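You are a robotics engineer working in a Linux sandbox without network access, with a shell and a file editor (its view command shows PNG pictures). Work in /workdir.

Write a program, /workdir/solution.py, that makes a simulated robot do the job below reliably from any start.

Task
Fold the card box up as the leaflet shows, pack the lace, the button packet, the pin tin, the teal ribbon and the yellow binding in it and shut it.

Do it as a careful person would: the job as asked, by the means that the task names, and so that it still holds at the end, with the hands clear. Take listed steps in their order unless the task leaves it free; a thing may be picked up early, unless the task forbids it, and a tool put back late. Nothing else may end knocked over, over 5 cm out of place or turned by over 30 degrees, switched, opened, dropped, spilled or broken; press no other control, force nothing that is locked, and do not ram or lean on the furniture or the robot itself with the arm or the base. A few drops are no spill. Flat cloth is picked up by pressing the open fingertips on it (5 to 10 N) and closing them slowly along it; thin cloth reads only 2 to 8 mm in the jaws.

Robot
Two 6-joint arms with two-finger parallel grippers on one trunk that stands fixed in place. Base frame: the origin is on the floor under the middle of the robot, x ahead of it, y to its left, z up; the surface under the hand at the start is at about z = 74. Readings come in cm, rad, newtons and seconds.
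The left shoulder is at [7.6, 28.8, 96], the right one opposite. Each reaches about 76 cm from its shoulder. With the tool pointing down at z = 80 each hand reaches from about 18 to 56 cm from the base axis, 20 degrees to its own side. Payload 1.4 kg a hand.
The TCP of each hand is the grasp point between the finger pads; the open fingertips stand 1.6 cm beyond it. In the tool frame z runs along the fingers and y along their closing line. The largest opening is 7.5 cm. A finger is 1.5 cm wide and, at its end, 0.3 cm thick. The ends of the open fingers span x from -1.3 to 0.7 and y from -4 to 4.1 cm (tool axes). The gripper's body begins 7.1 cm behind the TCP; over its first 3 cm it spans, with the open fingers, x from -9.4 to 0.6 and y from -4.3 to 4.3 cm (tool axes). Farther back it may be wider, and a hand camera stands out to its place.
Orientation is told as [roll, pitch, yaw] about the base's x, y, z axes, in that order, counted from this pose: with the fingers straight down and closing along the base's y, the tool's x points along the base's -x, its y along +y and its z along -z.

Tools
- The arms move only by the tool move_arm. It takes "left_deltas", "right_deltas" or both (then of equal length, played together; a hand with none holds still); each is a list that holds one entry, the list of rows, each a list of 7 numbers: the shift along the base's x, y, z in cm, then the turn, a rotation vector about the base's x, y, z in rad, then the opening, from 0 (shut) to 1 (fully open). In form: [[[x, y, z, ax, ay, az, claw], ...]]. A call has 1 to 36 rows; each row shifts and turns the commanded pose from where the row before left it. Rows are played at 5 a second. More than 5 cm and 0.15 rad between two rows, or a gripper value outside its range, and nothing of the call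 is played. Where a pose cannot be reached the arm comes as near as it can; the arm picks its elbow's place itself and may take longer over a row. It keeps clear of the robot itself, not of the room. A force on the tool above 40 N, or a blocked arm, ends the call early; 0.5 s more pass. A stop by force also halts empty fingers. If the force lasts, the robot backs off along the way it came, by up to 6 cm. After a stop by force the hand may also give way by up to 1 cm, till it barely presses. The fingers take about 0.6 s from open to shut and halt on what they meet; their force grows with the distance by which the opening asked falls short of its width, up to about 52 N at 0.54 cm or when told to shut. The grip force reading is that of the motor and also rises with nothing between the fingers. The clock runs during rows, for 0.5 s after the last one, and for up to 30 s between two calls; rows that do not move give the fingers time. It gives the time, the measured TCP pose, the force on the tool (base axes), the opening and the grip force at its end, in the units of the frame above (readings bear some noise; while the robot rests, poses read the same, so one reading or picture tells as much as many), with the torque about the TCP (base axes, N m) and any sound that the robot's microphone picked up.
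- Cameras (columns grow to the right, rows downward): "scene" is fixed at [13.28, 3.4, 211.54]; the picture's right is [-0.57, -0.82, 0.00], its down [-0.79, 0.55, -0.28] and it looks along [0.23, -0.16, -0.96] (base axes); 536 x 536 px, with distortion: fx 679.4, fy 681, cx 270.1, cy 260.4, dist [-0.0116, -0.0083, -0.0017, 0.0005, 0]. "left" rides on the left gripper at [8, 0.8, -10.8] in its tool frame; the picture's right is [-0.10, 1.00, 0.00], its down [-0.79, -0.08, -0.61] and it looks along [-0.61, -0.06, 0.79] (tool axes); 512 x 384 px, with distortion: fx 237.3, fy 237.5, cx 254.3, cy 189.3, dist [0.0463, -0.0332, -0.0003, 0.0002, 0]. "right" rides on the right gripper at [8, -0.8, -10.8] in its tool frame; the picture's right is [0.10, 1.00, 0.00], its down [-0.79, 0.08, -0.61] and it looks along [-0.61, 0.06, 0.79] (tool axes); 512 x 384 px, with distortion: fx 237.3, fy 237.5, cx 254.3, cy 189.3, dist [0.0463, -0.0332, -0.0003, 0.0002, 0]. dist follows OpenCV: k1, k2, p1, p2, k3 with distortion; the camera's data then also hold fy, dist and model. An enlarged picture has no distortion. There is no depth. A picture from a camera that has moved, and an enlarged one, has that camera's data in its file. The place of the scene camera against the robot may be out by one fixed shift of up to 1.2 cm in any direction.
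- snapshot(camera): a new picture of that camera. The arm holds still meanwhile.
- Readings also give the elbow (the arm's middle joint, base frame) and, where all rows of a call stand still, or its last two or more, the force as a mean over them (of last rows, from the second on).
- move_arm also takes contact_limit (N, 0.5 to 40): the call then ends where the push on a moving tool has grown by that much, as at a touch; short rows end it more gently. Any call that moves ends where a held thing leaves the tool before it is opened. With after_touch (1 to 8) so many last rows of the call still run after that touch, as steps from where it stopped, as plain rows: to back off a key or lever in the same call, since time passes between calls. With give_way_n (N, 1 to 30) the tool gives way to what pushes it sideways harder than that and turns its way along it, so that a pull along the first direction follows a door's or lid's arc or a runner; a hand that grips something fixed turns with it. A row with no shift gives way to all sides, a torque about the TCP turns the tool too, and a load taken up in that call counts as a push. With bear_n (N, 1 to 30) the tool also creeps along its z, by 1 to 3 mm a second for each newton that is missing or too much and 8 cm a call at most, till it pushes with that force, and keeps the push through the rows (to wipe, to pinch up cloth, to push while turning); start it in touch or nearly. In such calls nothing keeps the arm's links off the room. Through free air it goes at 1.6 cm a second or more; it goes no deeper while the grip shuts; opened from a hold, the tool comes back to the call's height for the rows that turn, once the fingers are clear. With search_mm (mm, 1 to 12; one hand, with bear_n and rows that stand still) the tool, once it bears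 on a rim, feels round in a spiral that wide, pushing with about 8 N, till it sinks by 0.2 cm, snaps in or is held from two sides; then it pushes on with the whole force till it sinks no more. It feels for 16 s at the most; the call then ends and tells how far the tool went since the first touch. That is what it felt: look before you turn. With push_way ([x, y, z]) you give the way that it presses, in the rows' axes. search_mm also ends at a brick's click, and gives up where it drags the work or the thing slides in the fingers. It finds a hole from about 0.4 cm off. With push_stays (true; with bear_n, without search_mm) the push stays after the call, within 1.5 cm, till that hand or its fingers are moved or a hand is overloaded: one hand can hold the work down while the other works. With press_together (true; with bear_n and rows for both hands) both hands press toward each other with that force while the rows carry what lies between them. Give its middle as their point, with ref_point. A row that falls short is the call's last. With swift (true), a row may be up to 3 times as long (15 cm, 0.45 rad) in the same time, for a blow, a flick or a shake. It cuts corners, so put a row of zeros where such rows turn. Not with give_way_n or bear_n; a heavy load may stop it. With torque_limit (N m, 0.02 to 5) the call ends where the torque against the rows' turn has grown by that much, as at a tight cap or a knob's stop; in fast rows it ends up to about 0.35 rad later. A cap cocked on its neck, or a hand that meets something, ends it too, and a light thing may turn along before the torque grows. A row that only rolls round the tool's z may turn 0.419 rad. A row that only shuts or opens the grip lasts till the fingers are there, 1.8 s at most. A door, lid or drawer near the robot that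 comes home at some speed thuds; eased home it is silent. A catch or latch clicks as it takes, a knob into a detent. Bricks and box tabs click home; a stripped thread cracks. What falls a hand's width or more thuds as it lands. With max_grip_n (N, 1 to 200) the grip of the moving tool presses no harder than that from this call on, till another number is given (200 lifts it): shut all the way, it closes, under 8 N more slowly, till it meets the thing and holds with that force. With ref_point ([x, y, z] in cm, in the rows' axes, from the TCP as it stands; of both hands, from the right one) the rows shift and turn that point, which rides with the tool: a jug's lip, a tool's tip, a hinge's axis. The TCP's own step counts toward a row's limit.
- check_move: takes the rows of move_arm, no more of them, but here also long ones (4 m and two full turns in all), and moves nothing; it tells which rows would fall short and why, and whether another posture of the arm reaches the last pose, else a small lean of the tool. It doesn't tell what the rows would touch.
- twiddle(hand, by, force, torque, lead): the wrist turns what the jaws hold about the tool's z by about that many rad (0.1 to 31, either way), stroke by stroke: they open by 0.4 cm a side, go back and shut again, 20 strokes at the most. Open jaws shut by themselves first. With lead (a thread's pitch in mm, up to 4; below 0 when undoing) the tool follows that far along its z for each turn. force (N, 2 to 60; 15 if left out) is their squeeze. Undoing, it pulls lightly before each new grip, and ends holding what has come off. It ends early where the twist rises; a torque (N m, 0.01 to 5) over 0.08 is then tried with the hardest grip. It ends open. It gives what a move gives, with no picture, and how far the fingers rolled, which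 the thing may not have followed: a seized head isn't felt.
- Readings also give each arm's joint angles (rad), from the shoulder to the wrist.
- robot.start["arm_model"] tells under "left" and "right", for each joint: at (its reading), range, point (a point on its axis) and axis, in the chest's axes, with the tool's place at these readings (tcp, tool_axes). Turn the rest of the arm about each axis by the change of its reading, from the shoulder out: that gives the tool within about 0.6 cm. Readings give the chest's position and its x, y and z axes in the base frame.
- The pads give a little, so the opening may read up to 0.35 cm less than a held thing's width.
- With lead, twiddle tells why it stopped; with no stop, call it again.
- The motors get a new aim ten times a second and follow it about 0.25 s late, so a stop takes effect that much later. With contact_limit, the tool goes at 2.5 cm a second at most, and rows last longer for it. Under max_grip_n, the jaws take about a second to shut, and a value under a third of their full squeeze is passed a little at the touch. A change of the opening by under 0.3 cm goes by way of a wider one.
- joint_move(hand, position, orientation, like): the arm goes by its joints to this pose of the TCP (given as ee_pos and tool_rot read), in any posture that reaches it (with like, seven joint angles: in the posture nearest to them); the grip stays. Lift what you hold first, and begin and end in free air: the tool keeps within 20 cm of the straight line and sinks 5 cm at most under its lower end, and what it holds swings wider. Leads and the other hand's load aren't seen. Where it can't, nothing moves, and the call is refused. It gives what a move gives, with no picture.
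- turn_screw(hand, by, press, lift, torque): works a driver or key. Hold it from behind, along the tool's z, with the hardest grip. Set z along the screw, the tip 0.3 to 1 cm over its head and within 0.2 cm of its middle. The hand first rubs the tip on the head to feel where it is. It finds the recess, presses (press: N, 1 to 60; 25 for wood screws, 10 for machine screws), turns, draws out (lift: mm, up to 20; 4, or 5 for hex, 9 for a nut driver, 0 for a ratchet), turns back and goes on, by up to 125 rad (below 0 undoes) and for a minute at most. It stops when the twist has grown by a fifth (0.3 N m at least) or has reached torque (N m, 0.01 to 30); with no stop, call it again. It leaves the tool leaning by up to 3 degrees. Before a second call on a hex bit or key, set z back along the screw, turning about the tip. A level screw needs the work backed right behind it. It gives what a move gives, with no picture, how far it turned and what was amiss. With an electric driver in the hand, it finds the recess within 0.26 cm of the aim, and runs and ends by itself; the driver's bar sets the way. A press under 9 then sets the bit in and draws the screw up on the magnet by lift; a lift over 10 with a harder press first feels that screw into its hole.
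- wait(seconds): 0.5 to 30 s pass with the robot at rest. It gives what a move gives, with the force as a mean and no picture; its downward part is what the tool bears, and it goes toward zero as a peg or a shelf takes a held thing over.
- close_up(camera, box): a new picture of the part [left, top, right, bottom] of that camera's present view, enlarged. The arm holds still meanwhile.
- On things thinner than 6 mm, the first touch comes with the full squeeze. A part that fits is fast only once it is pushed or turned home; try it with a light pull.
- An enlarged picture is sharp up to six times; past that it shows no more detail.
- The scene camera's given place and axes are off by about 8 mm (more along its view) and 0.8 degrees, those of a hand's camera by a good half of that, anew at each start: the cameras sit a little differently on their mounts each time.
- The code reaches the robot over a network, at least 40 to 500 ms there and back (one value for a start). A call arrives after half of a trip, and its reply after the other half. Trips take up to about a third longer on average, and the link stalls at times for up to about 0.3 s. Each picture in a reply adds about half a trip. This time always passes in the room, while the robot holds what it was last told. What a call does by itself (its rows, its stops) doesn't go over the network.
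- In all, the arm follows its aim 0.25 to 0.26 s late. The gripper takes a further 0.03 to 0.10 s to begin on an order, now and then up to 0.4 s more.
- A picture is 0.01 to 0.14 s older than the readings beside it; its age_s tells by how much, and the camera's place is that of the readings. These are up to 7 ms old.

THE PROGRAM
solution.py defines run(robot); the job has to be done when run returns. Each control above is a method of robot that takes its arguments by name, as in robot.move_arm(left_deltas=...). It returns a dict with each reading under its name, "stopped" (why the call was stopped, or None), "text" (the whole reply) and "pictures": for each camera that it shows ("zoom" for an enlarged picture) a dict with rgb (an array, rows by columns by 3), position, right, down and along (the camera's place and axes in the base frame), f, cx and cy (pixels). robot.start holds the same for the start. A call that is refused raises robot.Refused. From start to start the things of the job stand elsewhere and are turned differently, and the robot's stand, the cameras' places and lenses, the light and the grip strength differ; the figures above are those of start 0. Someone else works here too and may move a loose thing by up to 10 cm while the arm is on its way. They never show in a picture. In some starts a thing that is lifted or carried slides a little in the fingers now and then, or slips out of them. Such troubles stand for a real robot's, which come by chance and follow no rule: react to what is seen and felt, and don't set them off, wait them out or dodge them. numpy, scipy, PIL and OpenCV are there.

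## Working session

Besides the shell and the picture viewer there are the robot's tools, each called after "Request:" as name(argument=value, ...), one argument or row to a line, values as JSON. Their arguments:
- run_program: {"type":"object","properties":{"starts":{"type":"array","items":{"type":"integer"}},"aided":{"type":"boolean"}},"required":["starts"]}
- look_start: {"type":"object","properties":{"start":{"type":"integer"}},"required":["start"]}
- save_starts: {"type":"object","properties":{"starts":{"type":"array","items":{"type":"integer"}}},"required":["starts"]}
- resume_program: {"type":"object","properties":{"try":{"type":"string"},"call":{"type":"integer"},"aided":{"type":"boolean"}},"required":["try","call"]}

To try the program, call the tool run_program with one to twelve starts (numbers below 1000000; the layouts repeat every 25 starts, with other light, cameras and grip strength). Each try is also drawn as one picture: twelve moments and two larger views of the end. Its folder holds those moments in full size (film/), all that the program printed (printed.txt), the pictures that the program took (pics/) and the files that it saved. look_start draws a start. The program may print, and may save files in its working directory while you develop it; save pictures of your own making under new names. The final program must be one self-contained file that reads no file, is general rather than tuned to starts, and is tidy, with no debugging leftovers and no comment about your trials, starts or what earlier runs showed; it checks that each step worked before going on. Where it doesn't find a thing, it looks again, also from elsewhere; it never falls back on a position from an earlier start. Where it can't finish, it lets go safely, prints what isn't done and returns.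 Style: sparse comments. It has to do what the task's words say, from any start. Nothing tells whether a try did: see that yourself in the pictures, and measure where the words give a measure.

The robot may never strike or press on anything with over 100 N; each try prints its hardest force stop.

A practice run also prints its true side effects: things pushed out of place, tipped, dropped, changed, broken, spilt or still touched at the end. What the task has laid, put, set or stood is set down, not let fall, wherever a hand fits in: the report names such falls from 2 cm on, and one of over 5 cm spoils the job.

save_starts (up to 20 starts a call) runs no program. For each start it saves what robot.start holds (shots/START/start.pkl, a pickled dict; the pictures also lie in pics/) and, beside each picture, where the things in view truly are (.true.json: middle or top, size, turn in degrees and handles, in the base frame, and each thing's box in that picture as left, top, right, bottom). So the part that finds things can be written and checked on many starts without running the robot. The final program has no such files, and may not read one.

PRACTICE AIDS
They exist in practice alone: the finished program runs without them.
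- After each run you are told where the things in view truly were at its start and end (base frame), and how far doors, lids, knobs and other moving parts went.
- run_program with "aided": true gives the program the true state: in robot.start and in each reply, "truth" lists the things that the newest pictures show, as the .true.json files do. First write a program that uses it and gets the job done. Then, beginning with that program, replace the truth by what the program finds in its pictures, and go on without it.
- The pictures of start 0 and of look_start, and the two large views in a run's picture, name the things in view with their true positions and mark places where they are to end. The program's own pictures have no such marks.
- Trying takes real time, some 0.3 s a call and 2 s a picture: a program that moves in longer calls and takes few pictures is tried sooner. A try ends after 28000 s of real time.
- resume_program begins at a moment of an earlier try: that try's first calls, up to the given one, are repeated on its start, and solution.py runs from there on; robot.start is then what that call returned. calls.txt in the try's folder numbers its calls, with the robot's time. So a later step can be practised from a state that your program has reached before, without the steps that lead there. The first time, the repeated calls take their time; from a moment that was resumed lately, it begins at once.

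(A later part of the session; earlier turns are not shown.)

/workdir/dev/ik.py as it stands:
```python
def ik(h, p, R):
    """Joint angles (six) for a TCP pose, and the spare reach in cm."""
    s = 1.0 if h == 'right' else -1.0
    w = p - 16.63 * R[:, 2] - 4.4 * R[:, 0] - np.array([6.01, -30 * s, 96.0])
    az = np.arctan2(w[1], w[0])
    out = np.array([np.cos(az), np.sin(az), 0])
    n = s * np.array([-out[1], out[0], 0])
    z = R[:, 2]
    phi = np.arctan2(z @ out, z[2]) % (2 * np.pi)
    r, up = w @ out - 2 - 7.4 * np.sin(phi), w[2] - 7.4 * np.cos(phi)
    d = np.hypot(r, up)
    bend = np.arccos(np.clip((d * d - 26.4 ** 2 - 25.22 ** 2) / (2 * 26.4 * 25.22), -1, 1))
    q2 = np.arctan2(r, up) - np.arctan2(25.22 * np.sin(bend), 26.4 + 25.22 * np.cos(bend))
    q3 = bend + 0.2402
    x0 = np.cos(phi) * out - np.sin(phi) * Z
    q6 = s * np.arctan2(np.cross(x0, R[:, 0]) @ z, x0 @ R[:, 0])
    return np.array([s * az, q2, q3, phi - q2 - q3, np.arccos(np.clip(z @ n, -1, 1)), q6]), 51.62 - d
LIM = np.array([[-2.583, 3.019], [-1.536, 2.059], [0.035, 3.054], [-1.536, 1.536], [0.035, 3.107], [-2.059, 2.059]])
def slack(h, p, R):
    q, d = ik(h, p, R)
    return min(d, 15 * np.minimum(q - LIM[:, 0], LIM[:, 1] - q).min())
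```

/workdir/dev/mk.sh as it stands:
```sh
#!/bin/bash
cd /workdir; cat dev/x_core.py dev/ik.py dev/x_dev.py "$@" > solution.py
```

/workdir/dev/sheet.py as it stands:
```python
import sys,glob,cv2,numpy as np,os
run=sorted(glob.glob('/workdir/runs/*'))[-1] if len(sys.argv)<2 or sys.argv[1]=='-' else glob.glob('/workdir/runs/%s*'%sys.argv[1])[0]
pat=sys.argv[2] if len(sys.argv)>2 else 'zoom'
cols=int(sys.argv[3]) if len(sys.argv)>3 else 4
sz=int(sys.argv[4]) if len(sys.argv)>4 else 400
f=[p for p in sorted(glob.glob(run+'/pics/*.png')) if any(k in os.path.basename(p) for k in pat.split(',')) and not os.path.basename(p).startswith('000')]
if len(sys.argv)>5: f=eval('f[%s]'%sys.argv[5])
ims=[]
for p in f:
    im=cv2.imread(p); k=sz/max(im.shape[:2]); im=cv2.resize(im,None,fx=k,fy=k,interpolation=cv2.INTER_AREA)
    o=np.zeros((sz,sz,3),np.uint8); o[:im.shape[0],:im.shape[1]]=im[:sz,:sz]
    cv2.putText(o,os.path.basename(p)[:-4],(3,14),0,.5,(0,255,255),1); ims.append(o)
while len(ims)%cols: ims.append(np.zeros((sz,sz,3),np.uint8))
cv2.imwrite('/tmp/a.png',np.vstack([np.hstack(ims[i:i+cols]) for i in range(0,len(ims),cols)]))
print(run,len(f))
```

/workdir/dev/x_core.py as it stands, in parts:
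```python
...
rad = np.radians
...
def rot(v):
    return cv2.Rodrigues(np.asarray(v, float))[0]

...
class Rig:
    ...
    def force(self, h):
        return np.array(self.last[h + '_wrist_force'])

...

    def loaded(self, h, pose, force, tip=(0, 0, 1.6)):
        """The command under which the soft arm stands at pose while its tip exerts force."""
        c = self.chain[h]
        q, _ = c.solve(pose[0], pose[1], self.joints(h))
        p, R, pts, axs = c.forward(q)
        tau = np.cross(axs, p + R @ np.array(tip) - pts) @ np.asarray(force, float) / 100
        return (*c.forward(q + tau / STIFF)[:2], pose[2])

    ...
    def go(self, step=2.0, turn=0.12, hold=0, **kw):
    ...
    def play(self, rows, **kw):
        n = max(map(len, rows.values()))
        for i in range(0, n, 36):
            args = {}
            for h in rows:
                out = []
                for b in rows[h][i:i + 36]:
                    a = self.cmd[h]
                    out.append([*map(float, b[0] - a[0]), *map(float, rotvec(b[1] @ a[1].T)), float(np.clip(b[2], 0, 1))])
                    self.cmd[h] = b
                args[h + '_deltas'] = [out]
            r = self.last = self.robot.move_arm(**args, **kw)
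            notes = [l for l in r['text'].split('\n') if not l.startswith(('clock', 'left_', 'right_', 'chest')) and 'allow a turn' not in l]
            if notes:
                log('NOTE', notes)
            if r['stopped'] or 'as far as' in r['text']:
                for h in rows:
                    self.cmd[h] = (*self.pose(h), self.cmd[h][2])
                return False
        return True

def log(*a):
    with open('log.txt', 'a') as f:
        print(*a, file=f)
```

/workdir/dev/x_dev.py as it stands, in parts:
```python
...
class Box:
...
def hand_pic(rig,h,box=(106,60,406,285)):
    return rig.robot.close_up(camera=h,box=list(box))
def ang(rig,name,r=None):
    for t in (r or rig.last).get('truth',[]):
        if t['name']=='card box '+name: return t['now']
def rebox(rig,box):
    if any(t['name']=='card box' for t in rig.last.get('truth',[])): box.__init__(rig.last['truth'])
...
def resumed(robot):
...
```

Request:
run_program(
  starts=[14],
  aided=true,
)

```text
start 14: the program ran to its end; ended at 43 s after 29 calls; force stops 1, the hardest at 40 N; side effects: none; picture: runs/015_start14/film.png
truly, at the start (base frame, cm): card box middle [40.1, -4.6, 74.1], turned 10.0 degrees; lace middle [35.9, 34.5, 74.9], turned 166.0 degrees; card box inside top [40.1, -4.4, 74.3], turned 10.0 degrees; button packet middle [62.3, 33.9, 74.9], turned -16.0 degrees; pin tin middle [60.5, -25.9, 74.9], turned -12.0 degrees; teal ribbon middle [42.0, -30.7, 74.9], turned 151.0 degrees; yellow binding middle [49.5, -43.3, 74.9], turned 73.0 degrees; card box left back ear middle [26.9, 3.7, 74.1], turned to 0.0 degrees (shut 90.0, open 0.0); card box left lid wing middle [26.0, 14.1, 74.1], turned to 0.0 degrees (shut 90.0, open 0.0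); card box back wall middle [38.2, 5.8, 74.1], turned to -0.0 degrees (shut 90.0, open 0.0); card box left side middle [28.7, -6.6, 74.1], turned to 0.0 degrees (shut 90.0, open 0.0); card box lid middle [36.4, 15.7, 74.1], turned to 0.0 degrees (shut 90.0, open 0.0); card box left front ear middle [30.6, -17.2, 74.1], turned to -0.0 degrees (shut 90.0, open 0.0); card box front wall middle [42.0, -15.0, 74.1], turned to -0.0 degrees (shut 90.0, open 0.0); card box wall top middle [42.5, -17.7, 74.1], turned to -0.0 degrees (shut 90.0, open 0.0); card box lid flap middle [34.7, 25.2, 74.1], turned to 0.0 degrees (shut 90.0, open 0.0)
truly, at the end (base frame, cm): card box middle [40.2, -4.6, 74.1], turned 11.0 degrees; lace middle [35.9, 34.5, 74.9], turned 166.0 degrees; card box inside top [40.2, -4.4, 74.3], turned 11.0 degrees; button packet middle [62.3, 33.9, 74.9], turned -16.0 degrees; pin tin middle [60.5, -25.9, 74.9], turned -12.0 degrees; teal ribbon middle [42.0, -30.7, 74.9], turned 151.0 degrees; yellow binding middle [49.5, -43.3, 74.9], turned 73.0 degrees; card box left side middle [28.9, -6.7, 74.6], turned to 10.2 degrees (shut 90.0, open 0.0); card box left front ear middle [30.9, -17.3, 74.6], turned to 0.0 degrees (shut 90.0, open 0.0); card box front wall middle [42.2, -15.0, 74.2], turned to 0.1 degrees (shut 90.0, open 0.0); card box left back ear middle [27.0, 3.6, 74.6], turned to 0.0 degrees (shut 90.0, open 0.0); card box wall top middle [42.7, -17.7, 74.2], turned to 0.0 degrees (shut 90.0, open 0.0); card box inner wall middle [43.2, -20.3, 74.2], turned to 0.0 degrees (shut 90.0, open 0.0); card box lid flap middle [34.6, 25.1, 74.2], turned to -0.0 degrees (shut 90.0, open 0.0); card box back wall middle [38.3, 5.8, 74.2], turned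 to 0.1 degrees (shut 90.0, open 0.0); card box right side middle [51.6, -2.5, 74.1], turned to -0.0 degrees (shut 90.0, open 0.0)
truly, parts that move: card box left back ear turns from 90 (shut) to 0 (open) degrees: 0 at the start, 0 to 0 on the way, 0 at the end; card box left lid wing turns from 90 (shut) to 0 (open) degrees: 0 at the start, 0 to 0 on the way, 0 at the end; card box back wall turns from 90 (shut) to 0 (open) degrees: -0 at the start, -0 to 0.1 on the way, 0.1 at the end; card box left side turns from 90 (shut) to 0 (open) degrees: 0 at the start, 0 to 31.7 on the way, 10.2 at the end; card box lid turns from 90 (shut) to 0 (open) degrees: 0 at the start, 0 to 0 on the way, 0 at the end; card box left front ear turns from 90 (shut) to 0 (open) degrees: -0 at the start, -0 to -0 on the way, 0 at the end; card box front wall turns from 90 (shut) to 0 (open) degrees: -0 at the start, -0 to 0.1 on the way, 0.1 at the end; card box wall top turns from 90 (shut) to 0 (open) degrees: -0 at the start, -0 to -0 on the way, 0 at the end
```

```bash
cd /workdir; cat $(ls -d runs/* | tail -1)/log.txt; python3 dev/sheet.py - zoom 4 480
```

```text
above a 0.0 [40.1 -4.6] 10.0 w 7.51 gf 0.1 in [-7.48 -3.96  6.04] out [-14.99  -3.96   6.04] th0.0 [ 1.22 -0.01 -0.7 ]
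touch8 a 0.0 [40.1 -4.6] 10.0 w 7.51 gf 0.1 in [ 0.72 -3.94  0.25] out [-6.72 -3.94  1.26] th7.7 [-0.19 -0.48  1.4 ]
touch-8 a 0.0 [40.1 -4.6] 10.0 w 7.51 gf 0.1 in [ 0.71 -4.05  1.26] out [-6.73 -4.05  0.21] th-8.0 [ 0.14 -0.33  2.2 ]
down a 0.0 [40.1 -4.6] 10.0 w 7.51 gf 0.0 in [-7.33 -3.96  0.44] out [-14.83  -3.98  -0.04] th-3.7 [-0.4  -0.54  2.6 ]
press a 0.0 [40.1 -4.6] 10.0 w 7.43 gf 0.0 in [-7.95 -3.99 -0.14] out [-15.37  -4.03  -0.34] th-1.5 [ 7.19  0.46 25.7 ]
NOTE ['stops so far: 1, the hardest at 40 N', 'stopped in row 5 (right hand): the force on the tool passed its limit at 40 N (the readings are from after the stop); the commanded pose is now the measured one']
squeeze a 0.4 [40.3 -4.6] 11.0 w 6.25 gf 0.2 in [-8.42 -4.05  0.21] out [-14.66  -3.97  -0.02] th-2.1 [0.08 0.39 0.9 ]
NOTE ['stops so far: 1, the hardest at 40 N']
roll0 a 4.2 [40.2 -4.6] 11.0 w 5.47 gf 11.0 in [-9.05 -4.03 -0.27] out [-14.52  -3.95  -0.01] th2.7 [-1.95  0.99 26.5 ]
NOTE ['stops so far: 1, the hardest at 40 N']
roll4 a 8.7 [40.2 -4.6] 11.0 w 5.47 gf 9.5 in [-8.96 -3.99 -0.18] out [-14.4   -3.92   0.42] th6.3 [-0.89  1.19 26.1 ]
NOTE ['stops so far: 1, the hardest at 40 N']
roll8 a 13.1 [40.2 -4.6] 11.0 w 5.45 gf 8.4 in [-8.83 -3.94 -0.12] out [-14.2   -3.88   0.81] th9.8 [-1.07 -0.81 25.4 ]
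NOTE ['stops so far: 1, the hardest at 40 N']
roll12 a 17.7 [40.2 -4.6] 11.0 w 5.38 gf 7.5 in [-8.79 -3.92 -0.09] out [-14.02  -3.85   1.16] th13.5 [-0.67 -0.28 26.1 ]
NOTE ['stops so far: 1, the hardest at 40 N']
roll16 a 22.0 [40.2 -4.6] 11.0 w 5.09 gf 11.9 in [-9.04 -3.89 -0.04] out [-13.88  -3.84   1.54] th18.1 [ 0.56  0.81 24.4 ]
NOTE ['stops so far: 1, the hardest at 40 N']
roll20 a 26.0 [40.2 -4.6] 11.0 w 5.08 gf 10.6 in [-9.   -3.91 -0.04] out [-13.72  -3.85   1.83] th21.6 [-1.69  0.23 24.1 ]
NOTE ['stops so far: 1, the hardest at 40 N']
roll25 a 31.7 [40.2 -4.6] 11.0 w 5.01 gf 7.2 in [-8.95 -3.88 -0.02] out [-13.43  -3.84   2.23] th26.7 [-1.49  0.19 24.  ]
NOTE ['stops so far: 1, the hardest at 40 N']
NOTE ['stops so far: 1, the hardest at 40 N']
NOTE ['stops so far: 1, the hardest at 40 N']
rest a 10.2 [40.2 -4.6] 11.0 w 7.47 gf 0.1 in [-8.09 -3.83  5.24] out [-15.5   -3.81   6.14] th6.9 [0.25 0.26 0.  ]
/workdir/runs/015_start14 7
```

View /tmp/a.png

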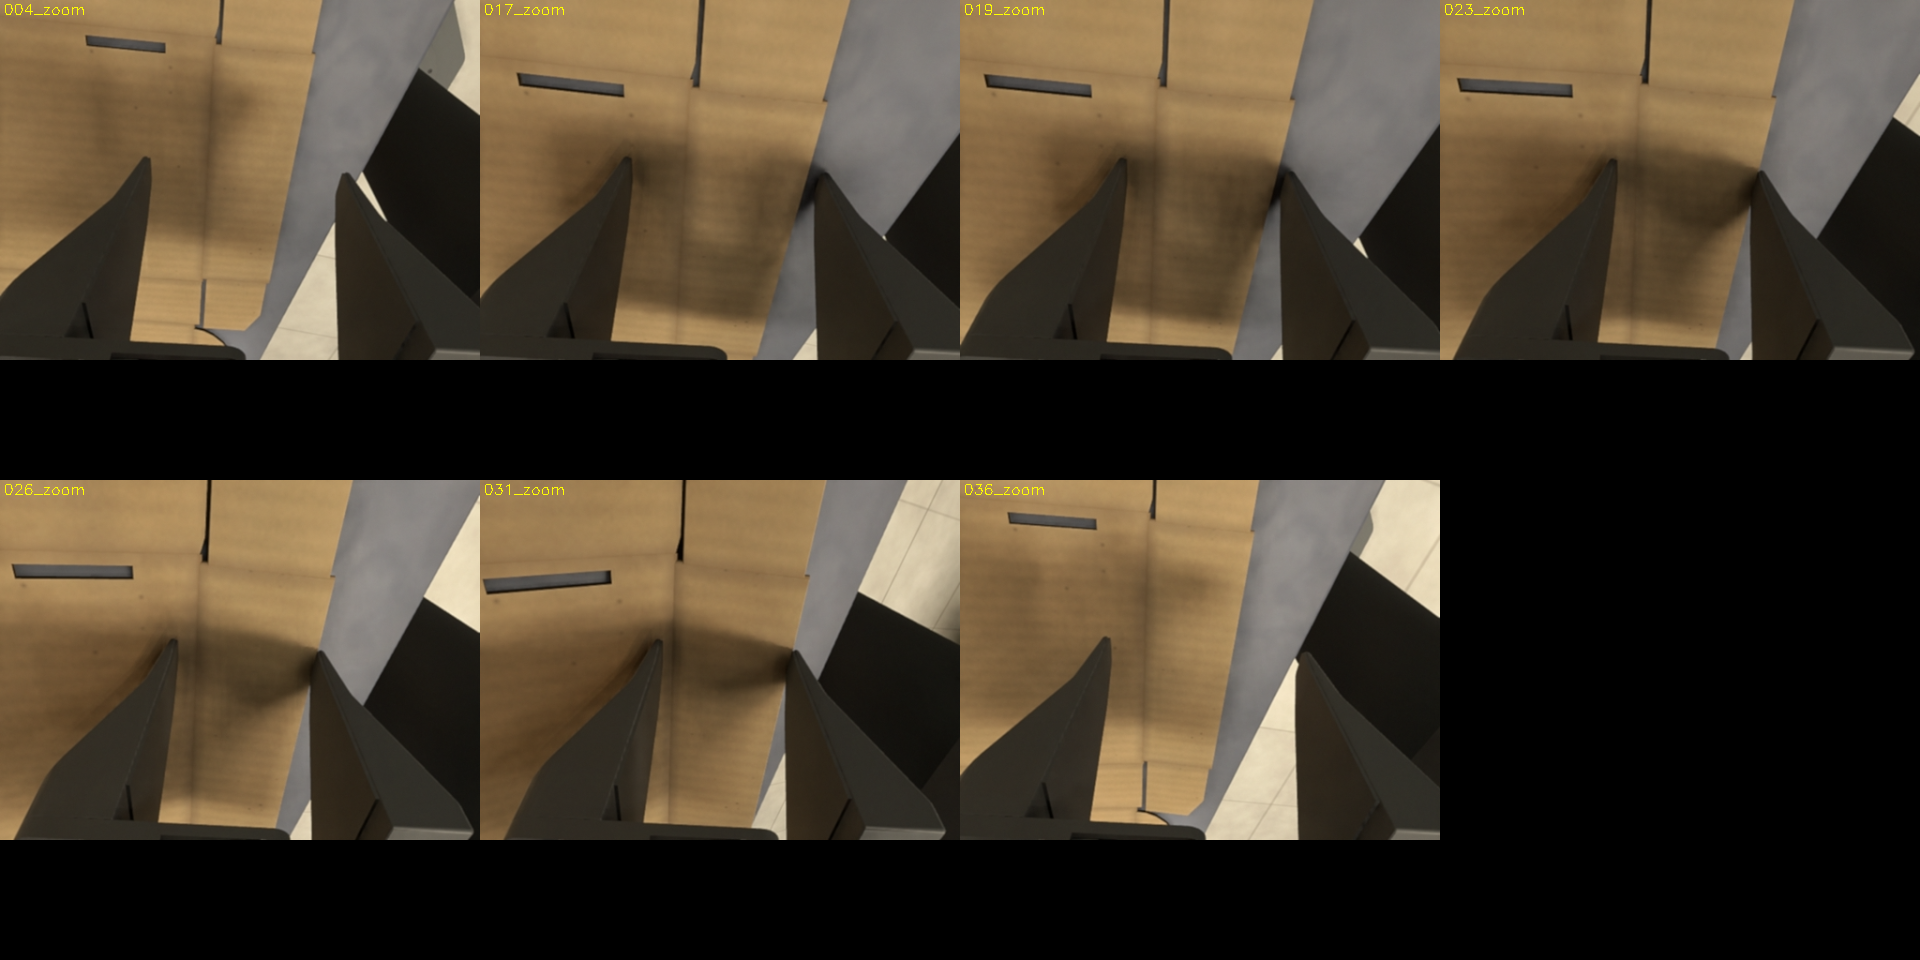

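```bash
cd /workdir; python3 - <<'EOF'
s=open('dev/x_core.py').read()
s=s.replace("""    def loaded(self, h, pose, force, tip=(0, 0, 1.6)):""","""    def loaded(self, h, pose, force, tip=(0, 0, 1.6), moment=(0, 0, 0)):""")
s=s.replace("tau = np.cross(axs, p + R @ np.array(tip) - pts) @ np.asarray(force, float) / 100","tau = (np.cross(axs, p + R @ np.array(tip) - pts) @ np.asarray(force, float) + axs @ moment) / 100")
s=s.replace("and 'allow a turn' not in l]","and 'allow a turn' not in l and 'stops so far' not in l]")
open('dev/x_core.py','w').write(s)
EOF
cat > dev/pinch.py <<'EOF'
class Pinch:
    """Folds a panel that lies on the table: x runs inward from its crease, z up from the crease."""
    def __init__(s, rig, h, hinge, out, side, r, lean=0.0):
        s.rig, s.h, s.hinge, s.out, s.r = rig, h, hinge, out, r
        s.along = np.cross(out, Z) * side
        s.side, s.lean = side, lean
    def frame(s, th):
        z = np.sin(rad(th)) * s.out - np.cos(rad(th)) * Z
        y = np.cross(z, s.along)
        return rot(y * rad(s.lean)) @ np.c_[s.along, y, z]
    def pose(s, d, th, w, z=0.15, P=0.0, F=0.0, M=0.0, g=None):
        R = s.frame(th)
        tip = np.array([0.55 * np.sign(R[2, 0] * -1) if abs(s.lean) > 2 else 0, -np.sign(R[:, 1] @ s.out) * (w / 2 + 0.3 * (th > 0)), 1.6])
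        p = s.hinge - s.out * (d + 0.3 * (th > 0) * np.cos(rad(th))) + Z * z - R @ tip
        return s.rig.loaded(s.h, (p, R, w / 7.5 if g is None else g), -F * s.out - P * Z, tip, M * np.cross(s.out, Z))
    def read(s):
        p, R = s.rig.pose(s.h); w = s.rig.last[s.h + '_gripper_width']; k = np.sign(R[:, 1] @ s.out)
        t = [p + R @ [0, j * k * w / 2, 1.6] - s.hinge for j in (-1, 1)]
        return [np.array([-a @ s.out, a[2]]) for a in t], np.degrees(np.arcsin(k * R[2, 1])), w
    def edge(s, a):
        a = rad(a)
        return np.array([-s.r * np.cos(a) - 0.15 * np.sin(a), s.r * np.sin(a) - 0.15 * np.cos(a)])
    def contact(s, d, th, a):
        """Opening, and height of the panel's edge on the outer pad."""
        t = rad(th); c = np.array([-np.cos(t), np.sin(t)]); i = np.array([d, 0.15 + 0.3 * max(0, np.sin(t))])
        e = s.edge(a) - i
        if a - th <= 90:
            return e @ c, e @ [np.sin(t), np.cos(t)]
        n = np.array([-np.sin(rad(a)), -np.cos(rad(a))])
        return (0.15 - i @ n) / (c @ n), 0.0
    def stick(s, d, a0, th0, a):
        h0 = s.contact(d, th0, a0)[1]
        return min(np.arange(-10, 60, .25), key=lambda th: abs(s.contact(d, th, a)[1] - h0) + 9 * (a - th > 90))
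EOF
cat > dev/e7.py <<'EOF'
def run(robot):
    rig,truth=resumed(robot); box=Box(truth); h='right'; v0=-4
    def mk(): return Pinch(rig,h,box.o+box.R@[-9.15,v0,0.15],box.R@[-1.,0,0],-1,4.8)
    f=mk(); log(f.frame(0))
    def st(tag,pic=False):
        r=hand_pic(rig,h,(106,60,406,285)) if pic else None
        rebox(rig,box); t,th,w=f.read()
        log(tag,'a',ang(rig,'left side'),box.o[:2],box.yaw,'w',w,'gf',rig.last[h+'_grip_force'],'in',t[0],'out',t[1],'th%.1f'%th,box.R.T@rig.force(h))
    P=22
    def stroke(d,th0,path,Z0=-0.15):
        a0=ang(rig,'left side') or 10
        rig.go(right=f.pose(d,th0,7.5,z=5.5),step=2,max_grip_n=200)
        rig.go(right=f.pose(d,th0,7.5,z=0.2),step=1)
        rig.go(right=f.pose(d,th0,7.5,z=Z0,P=P),step=.7,hold=1); st('press')
        for i,(th,a,b) in enumerate(path):
            w=f.contact(d,th,a)[0]-b
            rig.go(right=f.pose(d,th,w,z=Z0,P=P,F=3 if a>a0+5 else 0,M=20 if a>a0+5 else 0),turn=.05,hold=1); st(' th%.0f a%.0f w%.2f'%(th,a,w),i==len(path)-1)
        a=ang(rig,'left side')
        rig.go(right=f.pose(d,th0+5,7.5,z=Z0,P=P/2),turn=.05,hold=1)
        rig.go(right=f.pose(d,th0+5,7.5,z=5.5),step=1); st('REST from %s'%a,1)
        return ang(rig,'left side')
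    a0=10
    for k in range(2):
        d=min(6.6-4.8*np.cos(rad(a0)),6)
        path=[(0,a0,.1)]
        for a in np.arange(a0+12,125,12):
            th=min(f.stick(d,a0,0,a),30)
            path.append((th,a,.25))
            if th>=30 and a-th<45: break
        a0=stroke(d,0,path); f=mk()
    for top in (120,135,150,160):
        d=min(6.8-4.8*np.cos(rad(a0)),6.0)
        a0=stroke(d,8,[(np.interp(a,[50,120],[8,30]),a,0) for a in np.linspace(a0+10,top,5)]); f=mk()
EOF
dev/mk.sh dev/pinch.py dev/e7.py
```

```text
(no output)
```

Request:
resume_program(
  try="015_start14",
  call=29,
  aided=true,
)

```text
start 14: the program ran to its end; ended at 143 s after 73 calls; force stops 4, the hardest at 50 N; side effects: none; picture: runs/016_start14/film.png
truly, at the start (base frame, cm): card box middle [40.1, -4.6, 74.1], turned 10.0 degrees; lace middle [35.9, 34.5, 74.9], turned 166.0 degrees; card box inside top [40.1, -4.4, 74.3], turned 10.0 degrees; button packet middle [62.3, 33.9, 74.9], turned -16.0 degrees; pin tin middle [60.5, -25.9, 74.9], turned -12.0 degrees; teal ribbon middle [42.0, -30.7, 74.9], turned 151.0 degrees; yellow binding middle [49.5, -43.3, 74.9], turned 73.0 degrees; card box left back ear middle [26.9, 3.7, 74.1], turned to 0.0 degrees (shut 90.0, open 0.0); card box left lid wing middle [26.0, 14.1, 74.1], turned to 0.0 degrees (shut 90.0, open 0.0); card box back wall middle [38.2, 5.8, 74.1], turned to -0.0 degrees (shut 90.0, open 0.0); card box left side middle [28.7, -6.6, 74.1], turned to 0.0 degrees (shut 90.0, open 0.0); card box lid middle [36.4, 15.7, 74.1], turned to 0.0 degrees (shut 90.0, open 0.0); card box left front ear middle [30.6, -17.2, 74.1], turned to -0.0 degrees (shut 90.0, open 0.0); card box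 front wall middle [42.0, -15.0, 74.1], turned to -0.0 degrees (shut 90.0, open 0.0); card box wall top middle [42.5, -17.7, 74.1], turned to -0.0 degrees (shut 90.0, open 0.0); card box lid flap middle [34.7, 25.2, 74.1], turned to 0.0 degrees (shut 90.0, open 0.0)
truly, at the end (base frame, cm): card box middle [54.1, 1.2, 74.1], turned 14.0 degrees; lace middle [35.9, 34.8, 74.9], turned 171.0 degrees; card box inside top [54.0, 1.4, 74.3], turned 14.0 degrees; button packet middle [63.1, 34.2, 74.9], turned -16.0 degrees; pin tin middle [60.5, -25.9, 74.9], turned -12.0 degrees; teal ribbon middle [42.0, -30.7, 74.9], turned 151.0 degrees; yellow binding middle [49.5, -43.3, 74.9], turned 73.0 degrees; card box left side middle [42.9, -1.6, 74.7], turned to 13.6 degrees (shut 90.0, open 0.0); card box left front ear middle [45.6, -12.0, 74.8], turned to 0.8 degrees (shut 90.0, open 0.0); card box left back ear middle [40.3, 8.6, 74.7], turned to 0.2 degrees (shut 90.0, open 0.0); card box front wall middle [56.6, -9.0, 74.2], turned to 0.8 degrees (shut 90.0, open 0.0); card box wall top middle [57.3, -11.7, 74.2], turned to -0.1 degrees (shut 90.0, open 0.0); card box inner wall middle [58.0, -14.3, 74.3], turned to -0.0 degrees (shut 90.0, open 0.0); card box back wall middle [51.5, 11.5, 74.1], turned to 0.0 degrees (shut 90.0, open 0.0); card box left lid wing middle [38.7, 19.0, 74.2], turned to 1.4 degrees (shut 90.0, open 0.0); card box lid flap middle [46.6, 30.5, 74.2], turned to 0.1 degrees (shut 90.0, open 0.0)
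truly, parts that move: card box left back ear turns from 90 (shut) to 0 (open) degrees: 0 at the start, 0 to 0.2 on the way, 0.2 at the end; card box left lid wing turns from 90 (shut) to 0 (open) degrees: 0 at the start, 0 to 1.4 on the way, 1.4 at the end; card box back wall turns from 90 (shut) to 0 (open) degrees: -0 at the start, -0 to 1.7 on the way, 0 at the end; card box left side turns from 90 (shut) to 0 (open) degrees: 0 at the start, 0 to 43.7 on the way, 13.6 at the end; card box lid turns from 90 (shut) to 0 (open) degrees: 0 at the start, -0.1 to 0 on the way, 0 at the end; card box left front ear turns from 90 (shut) to 0 (open) degrees: -0 at the start, -0 to 0.9 on the way, 0.8 at the end; card box front wall turns from 90 (shut) to 0 (open) degrees: -0 at the start, -0 to 1 on the way, 0.8 at the end; card box wall top turns from 90 (shut) to 0 (open) degrees: -0 at the start, -0.1 to -0 on the way, -0.1 at the end
```

```bash
cd /workdir; cat $(ls -d runs/* | tail -1)/log.txt; python3 dev/sheet.py - zoom 4 400
```

```text
[[ 0.19 -0.98  0.  ]
 [-0.98 -0.19  0.  ]
 [ 0.    0.   -1.  ]]
press a 10.2 [40.2 -4.6] 11.0 w 7.51 gf 0.0 in [ 1.18 -0.26] out [-6.33 -0.08] th1.3 [-0.5   1.12 20.9 ]
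 th0 a10 w6.53 a 10.2 [40.2 -4.6] 11.0 w 6.48 gf 0.2 in [ 1.13 -0.25] out [-5.35 -0.09] th1.5 [-1.67  0.32 20.  ]
 th8 a22 w6.27 a 18.0 [40.2 -4.6] 11.0 w 6.32 gf 2.6 in [ 1.32 -0.18] out [-4.92  0.82] th9.2 [-3.57  0.49 19.9 ]
 th16 a34 w6.10 a 11.5 [40.2 -4.6] 11.0 w 5.96 gf 0.1 in [ 1.34 -0.15] out [-4.36  1.61] th17.2 [-3.66 -0.51 20.7 ]
 th25 a46 w5.87 a 11.5 [40.1 -4.6] 11.0 w 5.79 gf 0.0 in [ 1.45 -0.11] out [-3.77  2.39] th25.6 [-3.65 -0.41 20.  ]
 th30 a58 w5.53 a 11.5 [40.1 -4.6] 11.0 w 5.4 gf 0.1 in [ 1.5  -0.13] out [-3.17  2.59] th30.2 [-4.12 -0.22 20.4 ]
REST from 11.5 a 11.5 [40.1 -4.6] 11.0 w 7.53 gf 0.1 in [1.88 5.52] out [-5.62  6.15] th4.8 [ 0.07  0.9  -0.3 ]
press a 11.5 [40.1 -4.6] 11.0 w 7.53 gf 0.1 in [ 1.21 -0.28] out [-6.32 -0.1 ] th1.4 [-1.45 -0.64 20.2 ]
 th0 a12 w6.53 a 11.5 [40.1 -4.6] 11.0 w 6.49 gf 0.1 in [ 1.19 -0.26] out [-5.3  -0.14] th1.1 [-0.63  0.94 20.4 ]
 th8 a24 w6.27 a 16.5 [40.1 -4.6] 11.0 w 6.34 gf 7.0 in [ 1.34 -0.18] out [-4.92  0.78] th8.8 [-4.22  0.31 20.  ]
 th16 a36 w6.09 a 28.3 [40.1 -4.6] 11.0 w 6.22 gf 9.5 in [ 1.41 -0.14] out [-4.54  1.68] th17.0 [-4.04  0.17 20.3 ]
 th25 a48 w5.84 a 39.7 [40.1 -4.6] 11.0 w 5.91 gf 4.3 in [ 1.32 -0.14] out [-4.01  2.42] th25.7 [-4.94 -0.26 20.4 ]
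 th30 a60 w5.49 a 42.3 [40.4 -4.5] 11.0 w 5.45 gf 0.0 in [ 1.21 -0.13] out [-3.45  2.69] th31.2 [-5.28  0.11 19.9 ]
REST from 42.3 a 16.6 [40.4 -4.5] 11.0 w 7.47 gf 0.0 in [1.8  5.57] out [-5.64  6.21] th4.9 [-0.18  0.14 -0.5 ]
press a 16.6 [40.4 -4.5] 11.0 w 7.43 gf 0.1 in [ 1.98 -0.23] out [-5.37  0.89] th8.7 [-0.8   0.05 20.4 ]
 th8 a27 w6.75 a 17.5 [40.3 -4.4] 11.0 w 6.97 gf 9.6 in [ 1.99 -0.19] out [-4.9   0.87] th8.7 [-1.99  0.79 19.8 ]
 th8 a50 w5.82 a 17.6 [40.9 -4.1] 12.0 w 5.83 gf 0.0 in [ 1.36 -0.17] out [-4.39  0.8 ] th9.6 [-0.98  1.64 20.7 ]
 th15 a73 w4.73 a 24.4 [41.3 -3.9] 12.0 w 4.71 gf 0.1 in [ 0.88 -0.15] out [-3.6   1.29] th17.8 [-4.48  0.54 20.4 ]
 th23 a97 w3.40 a 32.7 [41.9 -3.7] 13.0 w 3.77 gf 22.1 in [0.85 0.25] out [-2.55  1.88] th25.6 [-5.7   0.19 20.6 ]
 th30 a120 w1.91 a 42.9 [42.7 -3.5] 13.0 w 2.6 gf 37.5 in [1.   1.04] out [-1.19  2.45] th32.7 [-6.32  0.64 24.6 ]
REST from 42.9 a 14.3 [42.8 -3.4] 13.0 w 7.52 gf 0.1 in [2.12 5.69] out [-5.21  7.37] th12.9 [ 3.37  2.61 -1.6 ]
press a 14.3 [42.8 -3.4] 13.0 w 7.51 gf 0.2 in [ 1.88 -0.22] out [-5.55  0.9 ] th8.6 [-0.76 -0.64 19.4 ]
 th8 a24 w6.75 a 15.2 [42.8 -3.4] 13.0 w 6.91 gf 8.7 in [ 1.9  -0.21] out [-4.93  0.81] th8.5 [-2.76 -0.39 19.6 ]
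 th9 a52 w5.69 a 17.3 [43.2 -3.1] 13.0 w 5.8 gf 6.1 in [ 1.32 -0.19] out [-4.39  0.85] th10.3 [-3.79  0.47 20.6 ]
 th17 a80 w4.34 a 25.5 [43.8 -2.7] 14.0 w 4.38 gf 2.3 in [ 0.76 -0.09] out [-3.37  1.38] th19.7 [-5.07  1.16 21.2 ]
 th26 a107 w2.68 a 36.8 [44.8 -2.3] 15.0 w 3.1 gf 22.2 in [1.02 0.62] out [-1.7   2.11] th28.6 [-4.81  0.98 22.3 ]
 th30 a135 w1.51 a 43.7 [45.4 -2.3] 14.0 w 2.22 gf 41.1 in [1.14 1.27] out [-0.73  2.47] th32.6 [-5.17  0.77 24.7 ]
NOTE ['stopped in row 2 (right hand): the force on the tool passed its limit at 40 N (the readings are from after the stop); the commanded pose is now the measured one']
REST from 43.7 a 13.5 [47.5 -0.5] 21.0 w 7.46 gf 0.1 in [3.29 4.77] out [-4.05  6.13] th10.5 [ 4.22  0.95 -1.4 ]
press a 9.4 [47.5 -0.5] 21.0 w 7.41 gf 0.1 in [ 3.18 -0.35] out [-4.19  0.38] th5.7 [-1.55  0.7  23.2 ]
 th8 a24 w6.75 a 9.6 [47.5 -0.5] 21.0 w 6.72 gf 0.0 in [ 3.28 -0.33] out [-3.41  0.28] th5.2 [-4.08  0.82 22.8 ]
 th10 a55 w5.54 a 13.5 [47.5 -0.5] 21.0 w 5.47 gf 0.0 in [ 3.3  -0.35] out [-2.13  0.27] th6.4 [-4.45  0.96 24.4 ]
 th20 a87 w3.92 a 13.5 [47.5 -0.5] 21.0 w 3.84 gf 0.1 in [ 3.37 -0.31] out [-0.32  0.76] th16.2 [-4.4  -0.02 24.1 ]
NOTE ['stopped in row 3 (right hand): the force on the tool passed its limit at 50 N (the readings are from after the stop); the commanded pose is now the measured one']
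 th29 a118 w1.95 a 13.9 [48.9  0.3] 21.0 w 2.11 gf 0.0 in [5.11 0.18] out [3.08 0.77] th16.3 [-3.03  0.2   1.8 ]
 th30 a150 w1.10 a 13.9 [48.8  0.3] 21.0 w 1.1 gf 0.0 in [ 5.01 -0.34] out [ 3.95 -0.04] th15.7 [-0.1   0.57 23.  ]
REST from 13.9 a 13.9 [48.  -0.3] 20.0 w 7.51 gf 0.0 in [1.74 4.74] out [-5.53  6.6 ] th14.4 [-0.09 -0.82 -0.1 ]
press a 13.9 [48.  -0.3] 20.0 w 7.45 gf 0.0 in [ 1.79 -0.35] out [-5.57  0.8 ] th8.9 [ 0.19 -0.07 22.3 ]
 th8 a24 w6.75 a 14.7 [48.  -0.3] 20.0 w 6.9 gf 6.7 in [ 1.94 -0.3 ] out [-4.88  0.76] th8.8 [-2.43  0.03 23.8 ]
 th10 a58 w5.42 a 19.6 [48.4  0. ] 20.0 w 5.69 gf 12.3 in [ 1.35 -0.31] out [-4.2   0.93] th12.6 [-3.14 -0.14 22.3 ]
 th21 a92 w3.63 a 29.2 [49.9  0.8] 21.0 w 3.93 gf 17.1 in [ 1.42 -0.03] out [-2.19  1.53] th23.3 [-8.13 -0.52 26.4 ]
NOTE ['stopped in row 2 (right hand): the force on the tool passed its limit at 40 N (the readings are from after the stop); the commanded pose is now the measured one']
 th30 a126 w1.72 a 7.7 [56.1  3.8] 20.0 w 3.59 gf 0.1 in [5.61 0.43] out [2.14 1.37] th15.2 [-0.1  -0.28  1.7 ]
 th30 a160 w0.78 a 6.6 [55.6  3.5] 19.0 w 0.68 gf 0.0 in [ 5.05 -0.29] out [ 4.39 -0.12] th14.2 [-1.73  1.44 22.1 ]
REST from 6.6 a 13.6 [54.1  1.2] 14.0 w 7.52 gf 0.1 in [2.52 5.07] out [-4.81  6.76] th13.0 [-3.81 -2.04 -0.8 ]
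/workdir/runs/016_start14 13
```

View /tmp/a.png

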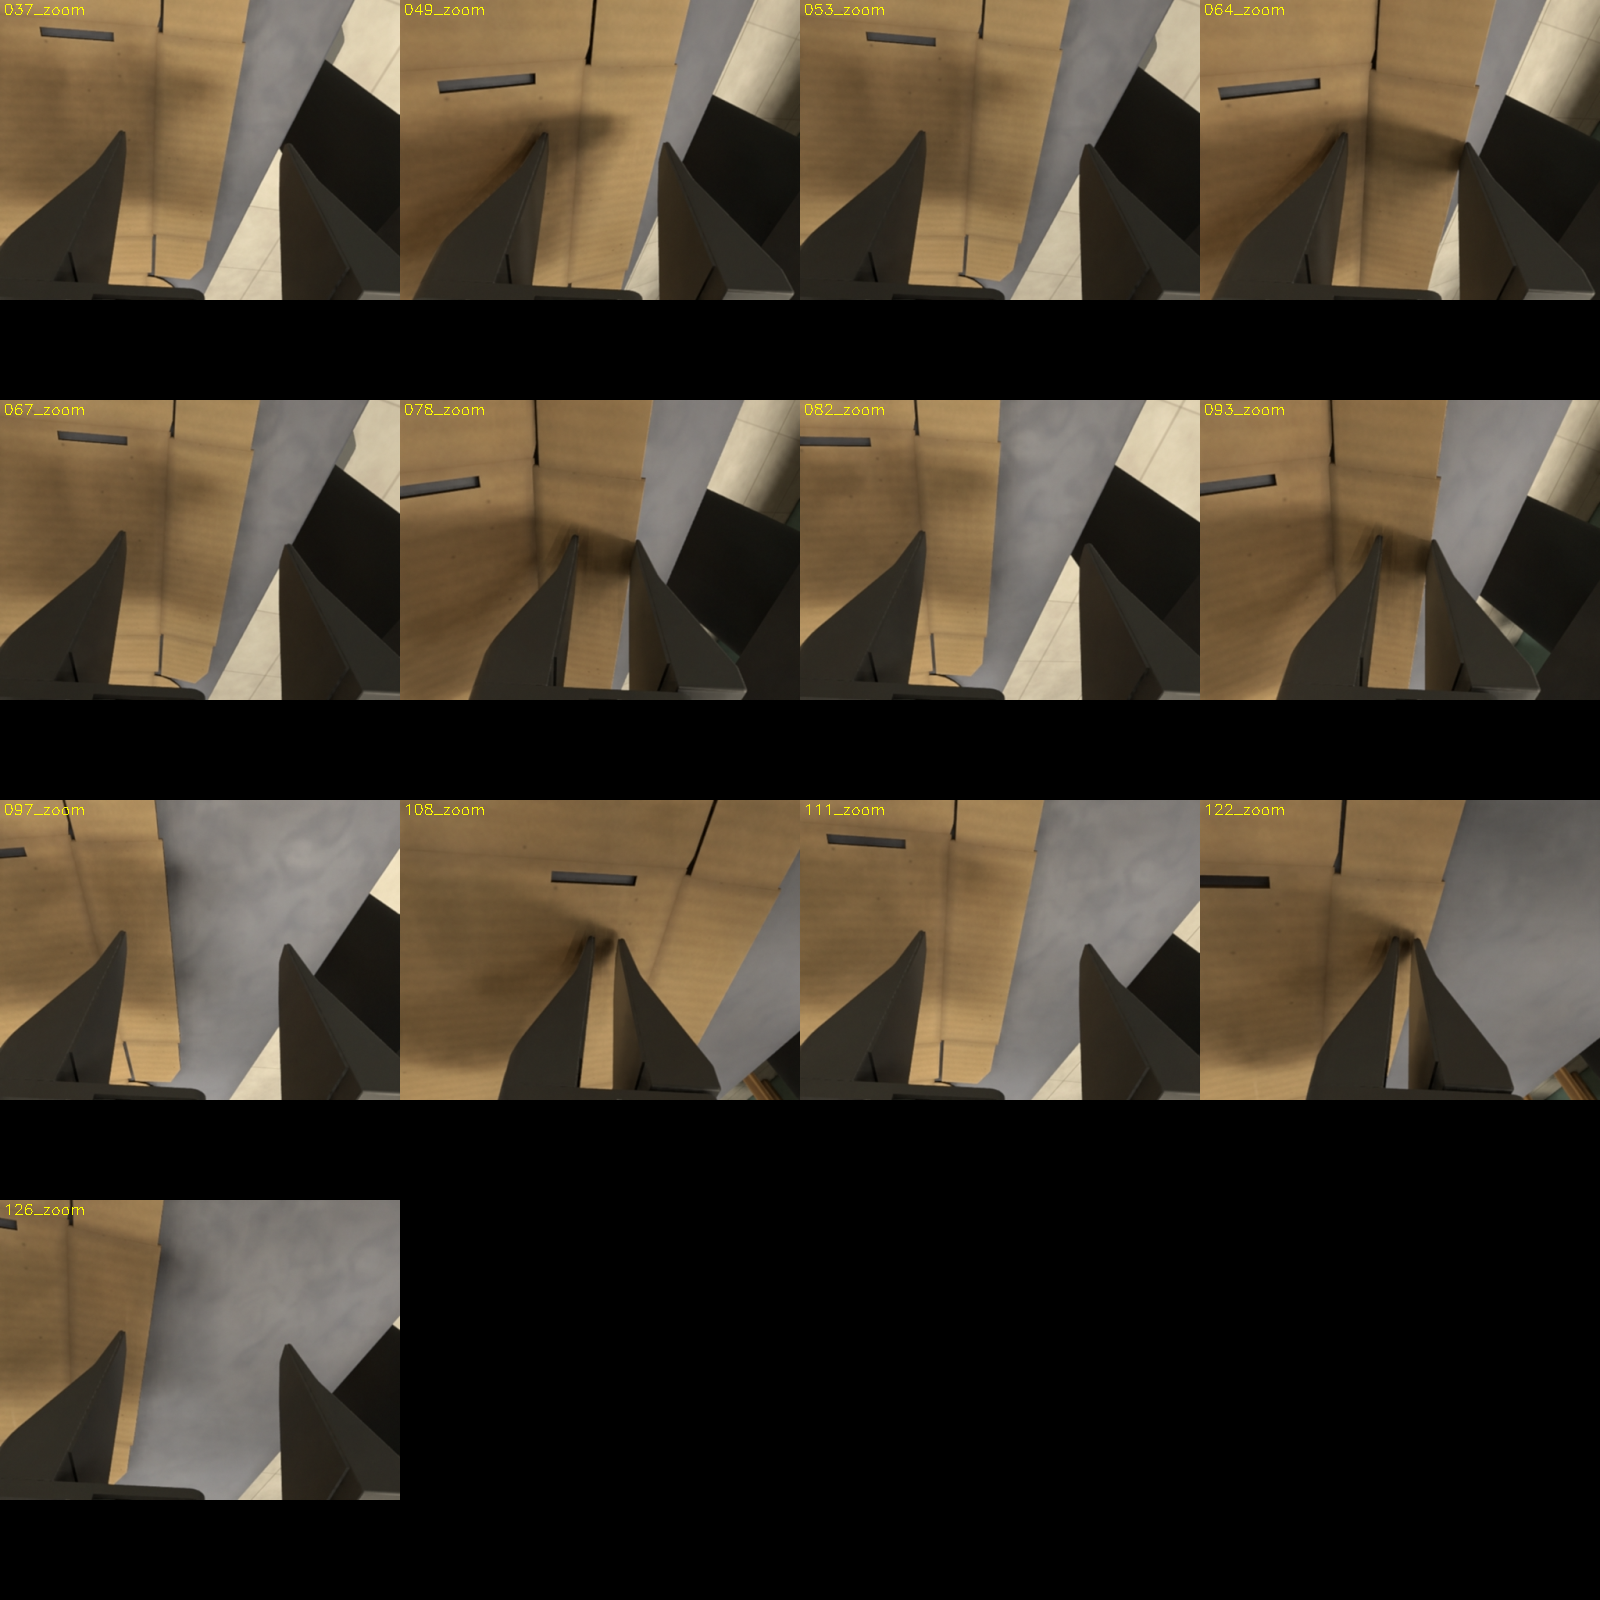

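```bash
cd /workdir; cat > dev/e8.py <<'EOF'
def run(robot):
    rig,truth=resumed(robot); box=Box(truth); h='right'; v0=-4
    def mk(): return Pinch(rig,h,box.o+box.R@[-9.15,v0,0.15],box.R@[-1.,0,0],-1,4.8)
    f=mk()
    def st(tag,pic=False):
        r=hand_pic(rig,h,(106,60,406,285)) if pic else None
        rebox(rig,box); t,th,w=f.read()
        log(tag,'a',ang(rig,'left side'),box.o[:2],box.yaw,'w',w,'gf',rig.last[h+'_grip_force'],'in',t[0],'out',t[1],'th%.1f'%th,box.R.T@rig.force(h))
    P=22; Z0=-0.15
    def stroke(a0,top,N=8):
        d=min(7.4-4.8*np.cos(rad(a0)),6); th0=-3
        w=f.contact(d,th0,a0)[0]
        rig.go(right=f.pose(d,th0,7.5,z=5.5),step=2)
        rig.go(right=f.pose(d,th0,7.5,z=0.2),step=1)
        rig.go(right=f.pose(d,th0,7.5,z=Z0,P=P),step=.7,hold=1); st('press')
        rig.go(right=f.pose(d,th0,7.0,z=Z0,P=P,g=0),hold=1,max_grip_n=N); st('squeeze')
        path=[]
        for a in np.arange(a0+6,125,6):
            th=f.stick(d,a0,th0,a)
            if th>top: break
            p=f.pose(d,th,f.contact(d,th,a)[0],z=Z0,P=P,F=0,M=15); path.append((p[0],p[1],0))
        rig.go(right=path,turn=.06,hold=1); st('rolled, plan a=%.0f'%(a-6),1)
        a=ang(rig,'left side')
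        rig.go(right=f.pose(d,top,7.5,z=Z0,P=P/2),turn=.05,hold=1)
        rig.go(right=f.pose(d,10,7.5,z=5.5),step=1); st('REST from %s'%a,1)
        return ang(rig,'left side')
    a0=10
    for k in range(3):
        a0=stroke(a0,32); f=mk()
        if a0>40: break
    def grip(a,g,rho=1.8,dz=0,dx=0):
        R=f.frame(a-90)
        return (f.hinge-R[:,2]*(rho+1.6)+Z*dz+f.out*dx,R,g)
    p=grip(75,.8); rig.go(right=(p[0]+Z*4+f.out*1,p[1],p[2]),max_grip_n=200)
    rig.go(right=grip(75,.8,dx=.5),step=1); st('straddle',1)
    rig.go(right=[grip(75,g,dx=.5*g) for g in (.7,.6,.5,.4,.3,.2,.1,0)],hold=2); st('gripped',1)
    rig.go(right=grip(90,0),turn=.05); st('90')
    p=grip(90,0); rig.go(right=(p[0]+[-4,-6,0],p[1],0),step=1); st('moved'); f=mk()
    for top,T in ((90,0),(90,30),(110,0),(125,0),(125,30),(140,0),(150,0),(150,30)):
        rig.go(right=[grip(a,0,dz=-.2) for a in np.linspace(90,top,6)],turn=.08,hold=2); st('at %d'%top,top>100)
        if T: rig.last=robot.wait(seconds=T); st('   held')
        rig.go(right=[grip(a,0) for a in np.linspace(top,80,6)],turn=.08)
        rig.go(right=grip(80,.9),hold=3); st('   REST'); f=mk()
        rig.go(right=[grip(80,g) for g in (.7,.5,.3,.1,0)],hold=1)
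EOF
dev/mk.sh dev/pinch.py dev/e8.py
```

```text
(no output)
```

Request:
resume_program(
  try="015_start14",
  call=29,
  aided=true,
)

```text
start 14: the program ran to its end; ended at 268 s after 76 calls; force stops 0; side effects: none; picture: runs/017_start14/film.png
truly, at the start (base frame, cm): card box middle [40.1, -4.6, 74.1], turned 10.0 degrees; lace middle [35.9, 34.5, 74.9], turned 166.0 degrees; card box inside top [40.1, -4.4, 74.3], turned 10.0 degrees; button packet middle [62.3, 33.9, 74.9], turned -16.0 degrees; pin tin middle [60.5, -25.9, 74.9], turned -12.0 degrees; teal ribbon middle [42.0, -30.7, 74.9], turned 151.0 degrees; yellow binding middle [49.5, -43.3, 74.9], turned 73.0 degrees; card box left back ear middle [26.9, 3.7, 74.1], turned to 0.0 degrees (shut 90.0, open 0.0); card box left lid wing middle [26.0, 14.1, 74.1], turned to 0.0 degrees (shut 90.0, open 0.0); card box back wall middle [38.2, 5.8, 74.1], turned to -0.0 degrees (shut 90.0, open 0.0); card box left side middle [28.7, -6.6, 74.1], turned to 0.0 degrees (shut 90.0, open 0.0); card box lid middle [36.4, 15.7, 74.1], turned to 0.0 degrees (shut 90.0, open 0.0); card box left front ear middle [30.6, -17.2, 74.1], turned to -0.0 degrees (shut 90.0, open 0.0); card box front wall middle [42.0, -15.0, 74.1], turned to -0.0 degrees (shut 90.0, open 0.0); card box wall top middle [42.5, -17.7, 74.1], turned to -0.0 degrees (shut 90.0, open 0.0); card box lid flap middle [34.7, 25.2, 74.1], turned to 0.0 degrees (shut 90.0, open 0.0)
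truly, at the end (base frame, cm): card box middle [42.4, -3.9, 74.1], turned 15.0 degrees; lace middle [35.9, 34.5, 74.9], turned 166.0 degrees; card box inside top [42.4, -3.7, 74.3], turned 15.0 degrees; button packet middle [62.3, 33.9, 74.9], turned -16.0 degrees; pin tin middle [60.5, -25.9, 74.9], turned -12.0 degrees; teal ribbon middle [42.0, -30.7, 74.9], turned 151.0 degrees; yellow binding middle [49.5, -43.3, 74.9], turned 73.0 degrees; card box left side middle [31.3, -6.8, 74.4], turned to 6.4 degrees (shut 90.0, open 0.0); card box left front ear middle [34.0, -17.2, 74.5], turned to 0.9 degrees (shut 90.0, open 0.0); card box front wall middle [45.1, -14.1, 74.2], turned to 0.0 degrees (shut 90.0, open 0.0); card box wall top middle [45.8, -16.7, 74.2], turned to 0.0 degrees (shut 90.0, open 0.0); card box left back ear middle [28.6, 3.4, 74.4], turned to 0.1 degrees (shut 90.0, open 0.0); card box inner wall middle [46.5, -19.3, 74.2], turned to 0.0 degrees (shut 90.0, open 0.0); card box back wall middle [39.7, 6.4, 74.2], turned to 0.0 degrees (shut 90.0, open 0.0); card box lid flap middle [34.7, 25.4, 74.1], turned to 0.0 degrees (shut 90.0, open 0.0); card box right side middle [53.6, -0.9, 74.2], turned to 0.1 degrees (shut 90.0, open 0.0)
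truly, parts that move: card box left back ear turns from 90 (shut) to 0 (open) degrees: 0 at the start, 0 to 0.1 on the way, 0.1 at the end; card box left lid wing turns from 90 (shut) to 0 (open) degrees: 0 at the start, 0 to 0 on the way, 0 at the end; card box back wall turns from 90 (shut) to 0 (open) degrees: -0 at the start, -0 to 1.1 on the way, 0 at the end; card box left side turns from 90 (shut) to 0 (open) degrees: 0 at the start, -0.1 to 10.2 on the way, 6.4 at the end; card box lid turns from 90 (shut) to 0 (open) degrees: 0 at the start, 0 to 0 on the way, -0 at the end; card box left front ear turns from 90 (shut) to 0 (open) degrees: -0 at the start, -0 to 0.9 on the way, 0.9 at the end; card box front wall turns from 90 (shut) to 0 (open) degrees: -0 at the start, -0 to 0.3 on the way, 0 at the end; card box wall top turns from 90 (shut) to 0 (open) degrees: -0 at the start, -0 to -0 on the way, 0 at the end
```

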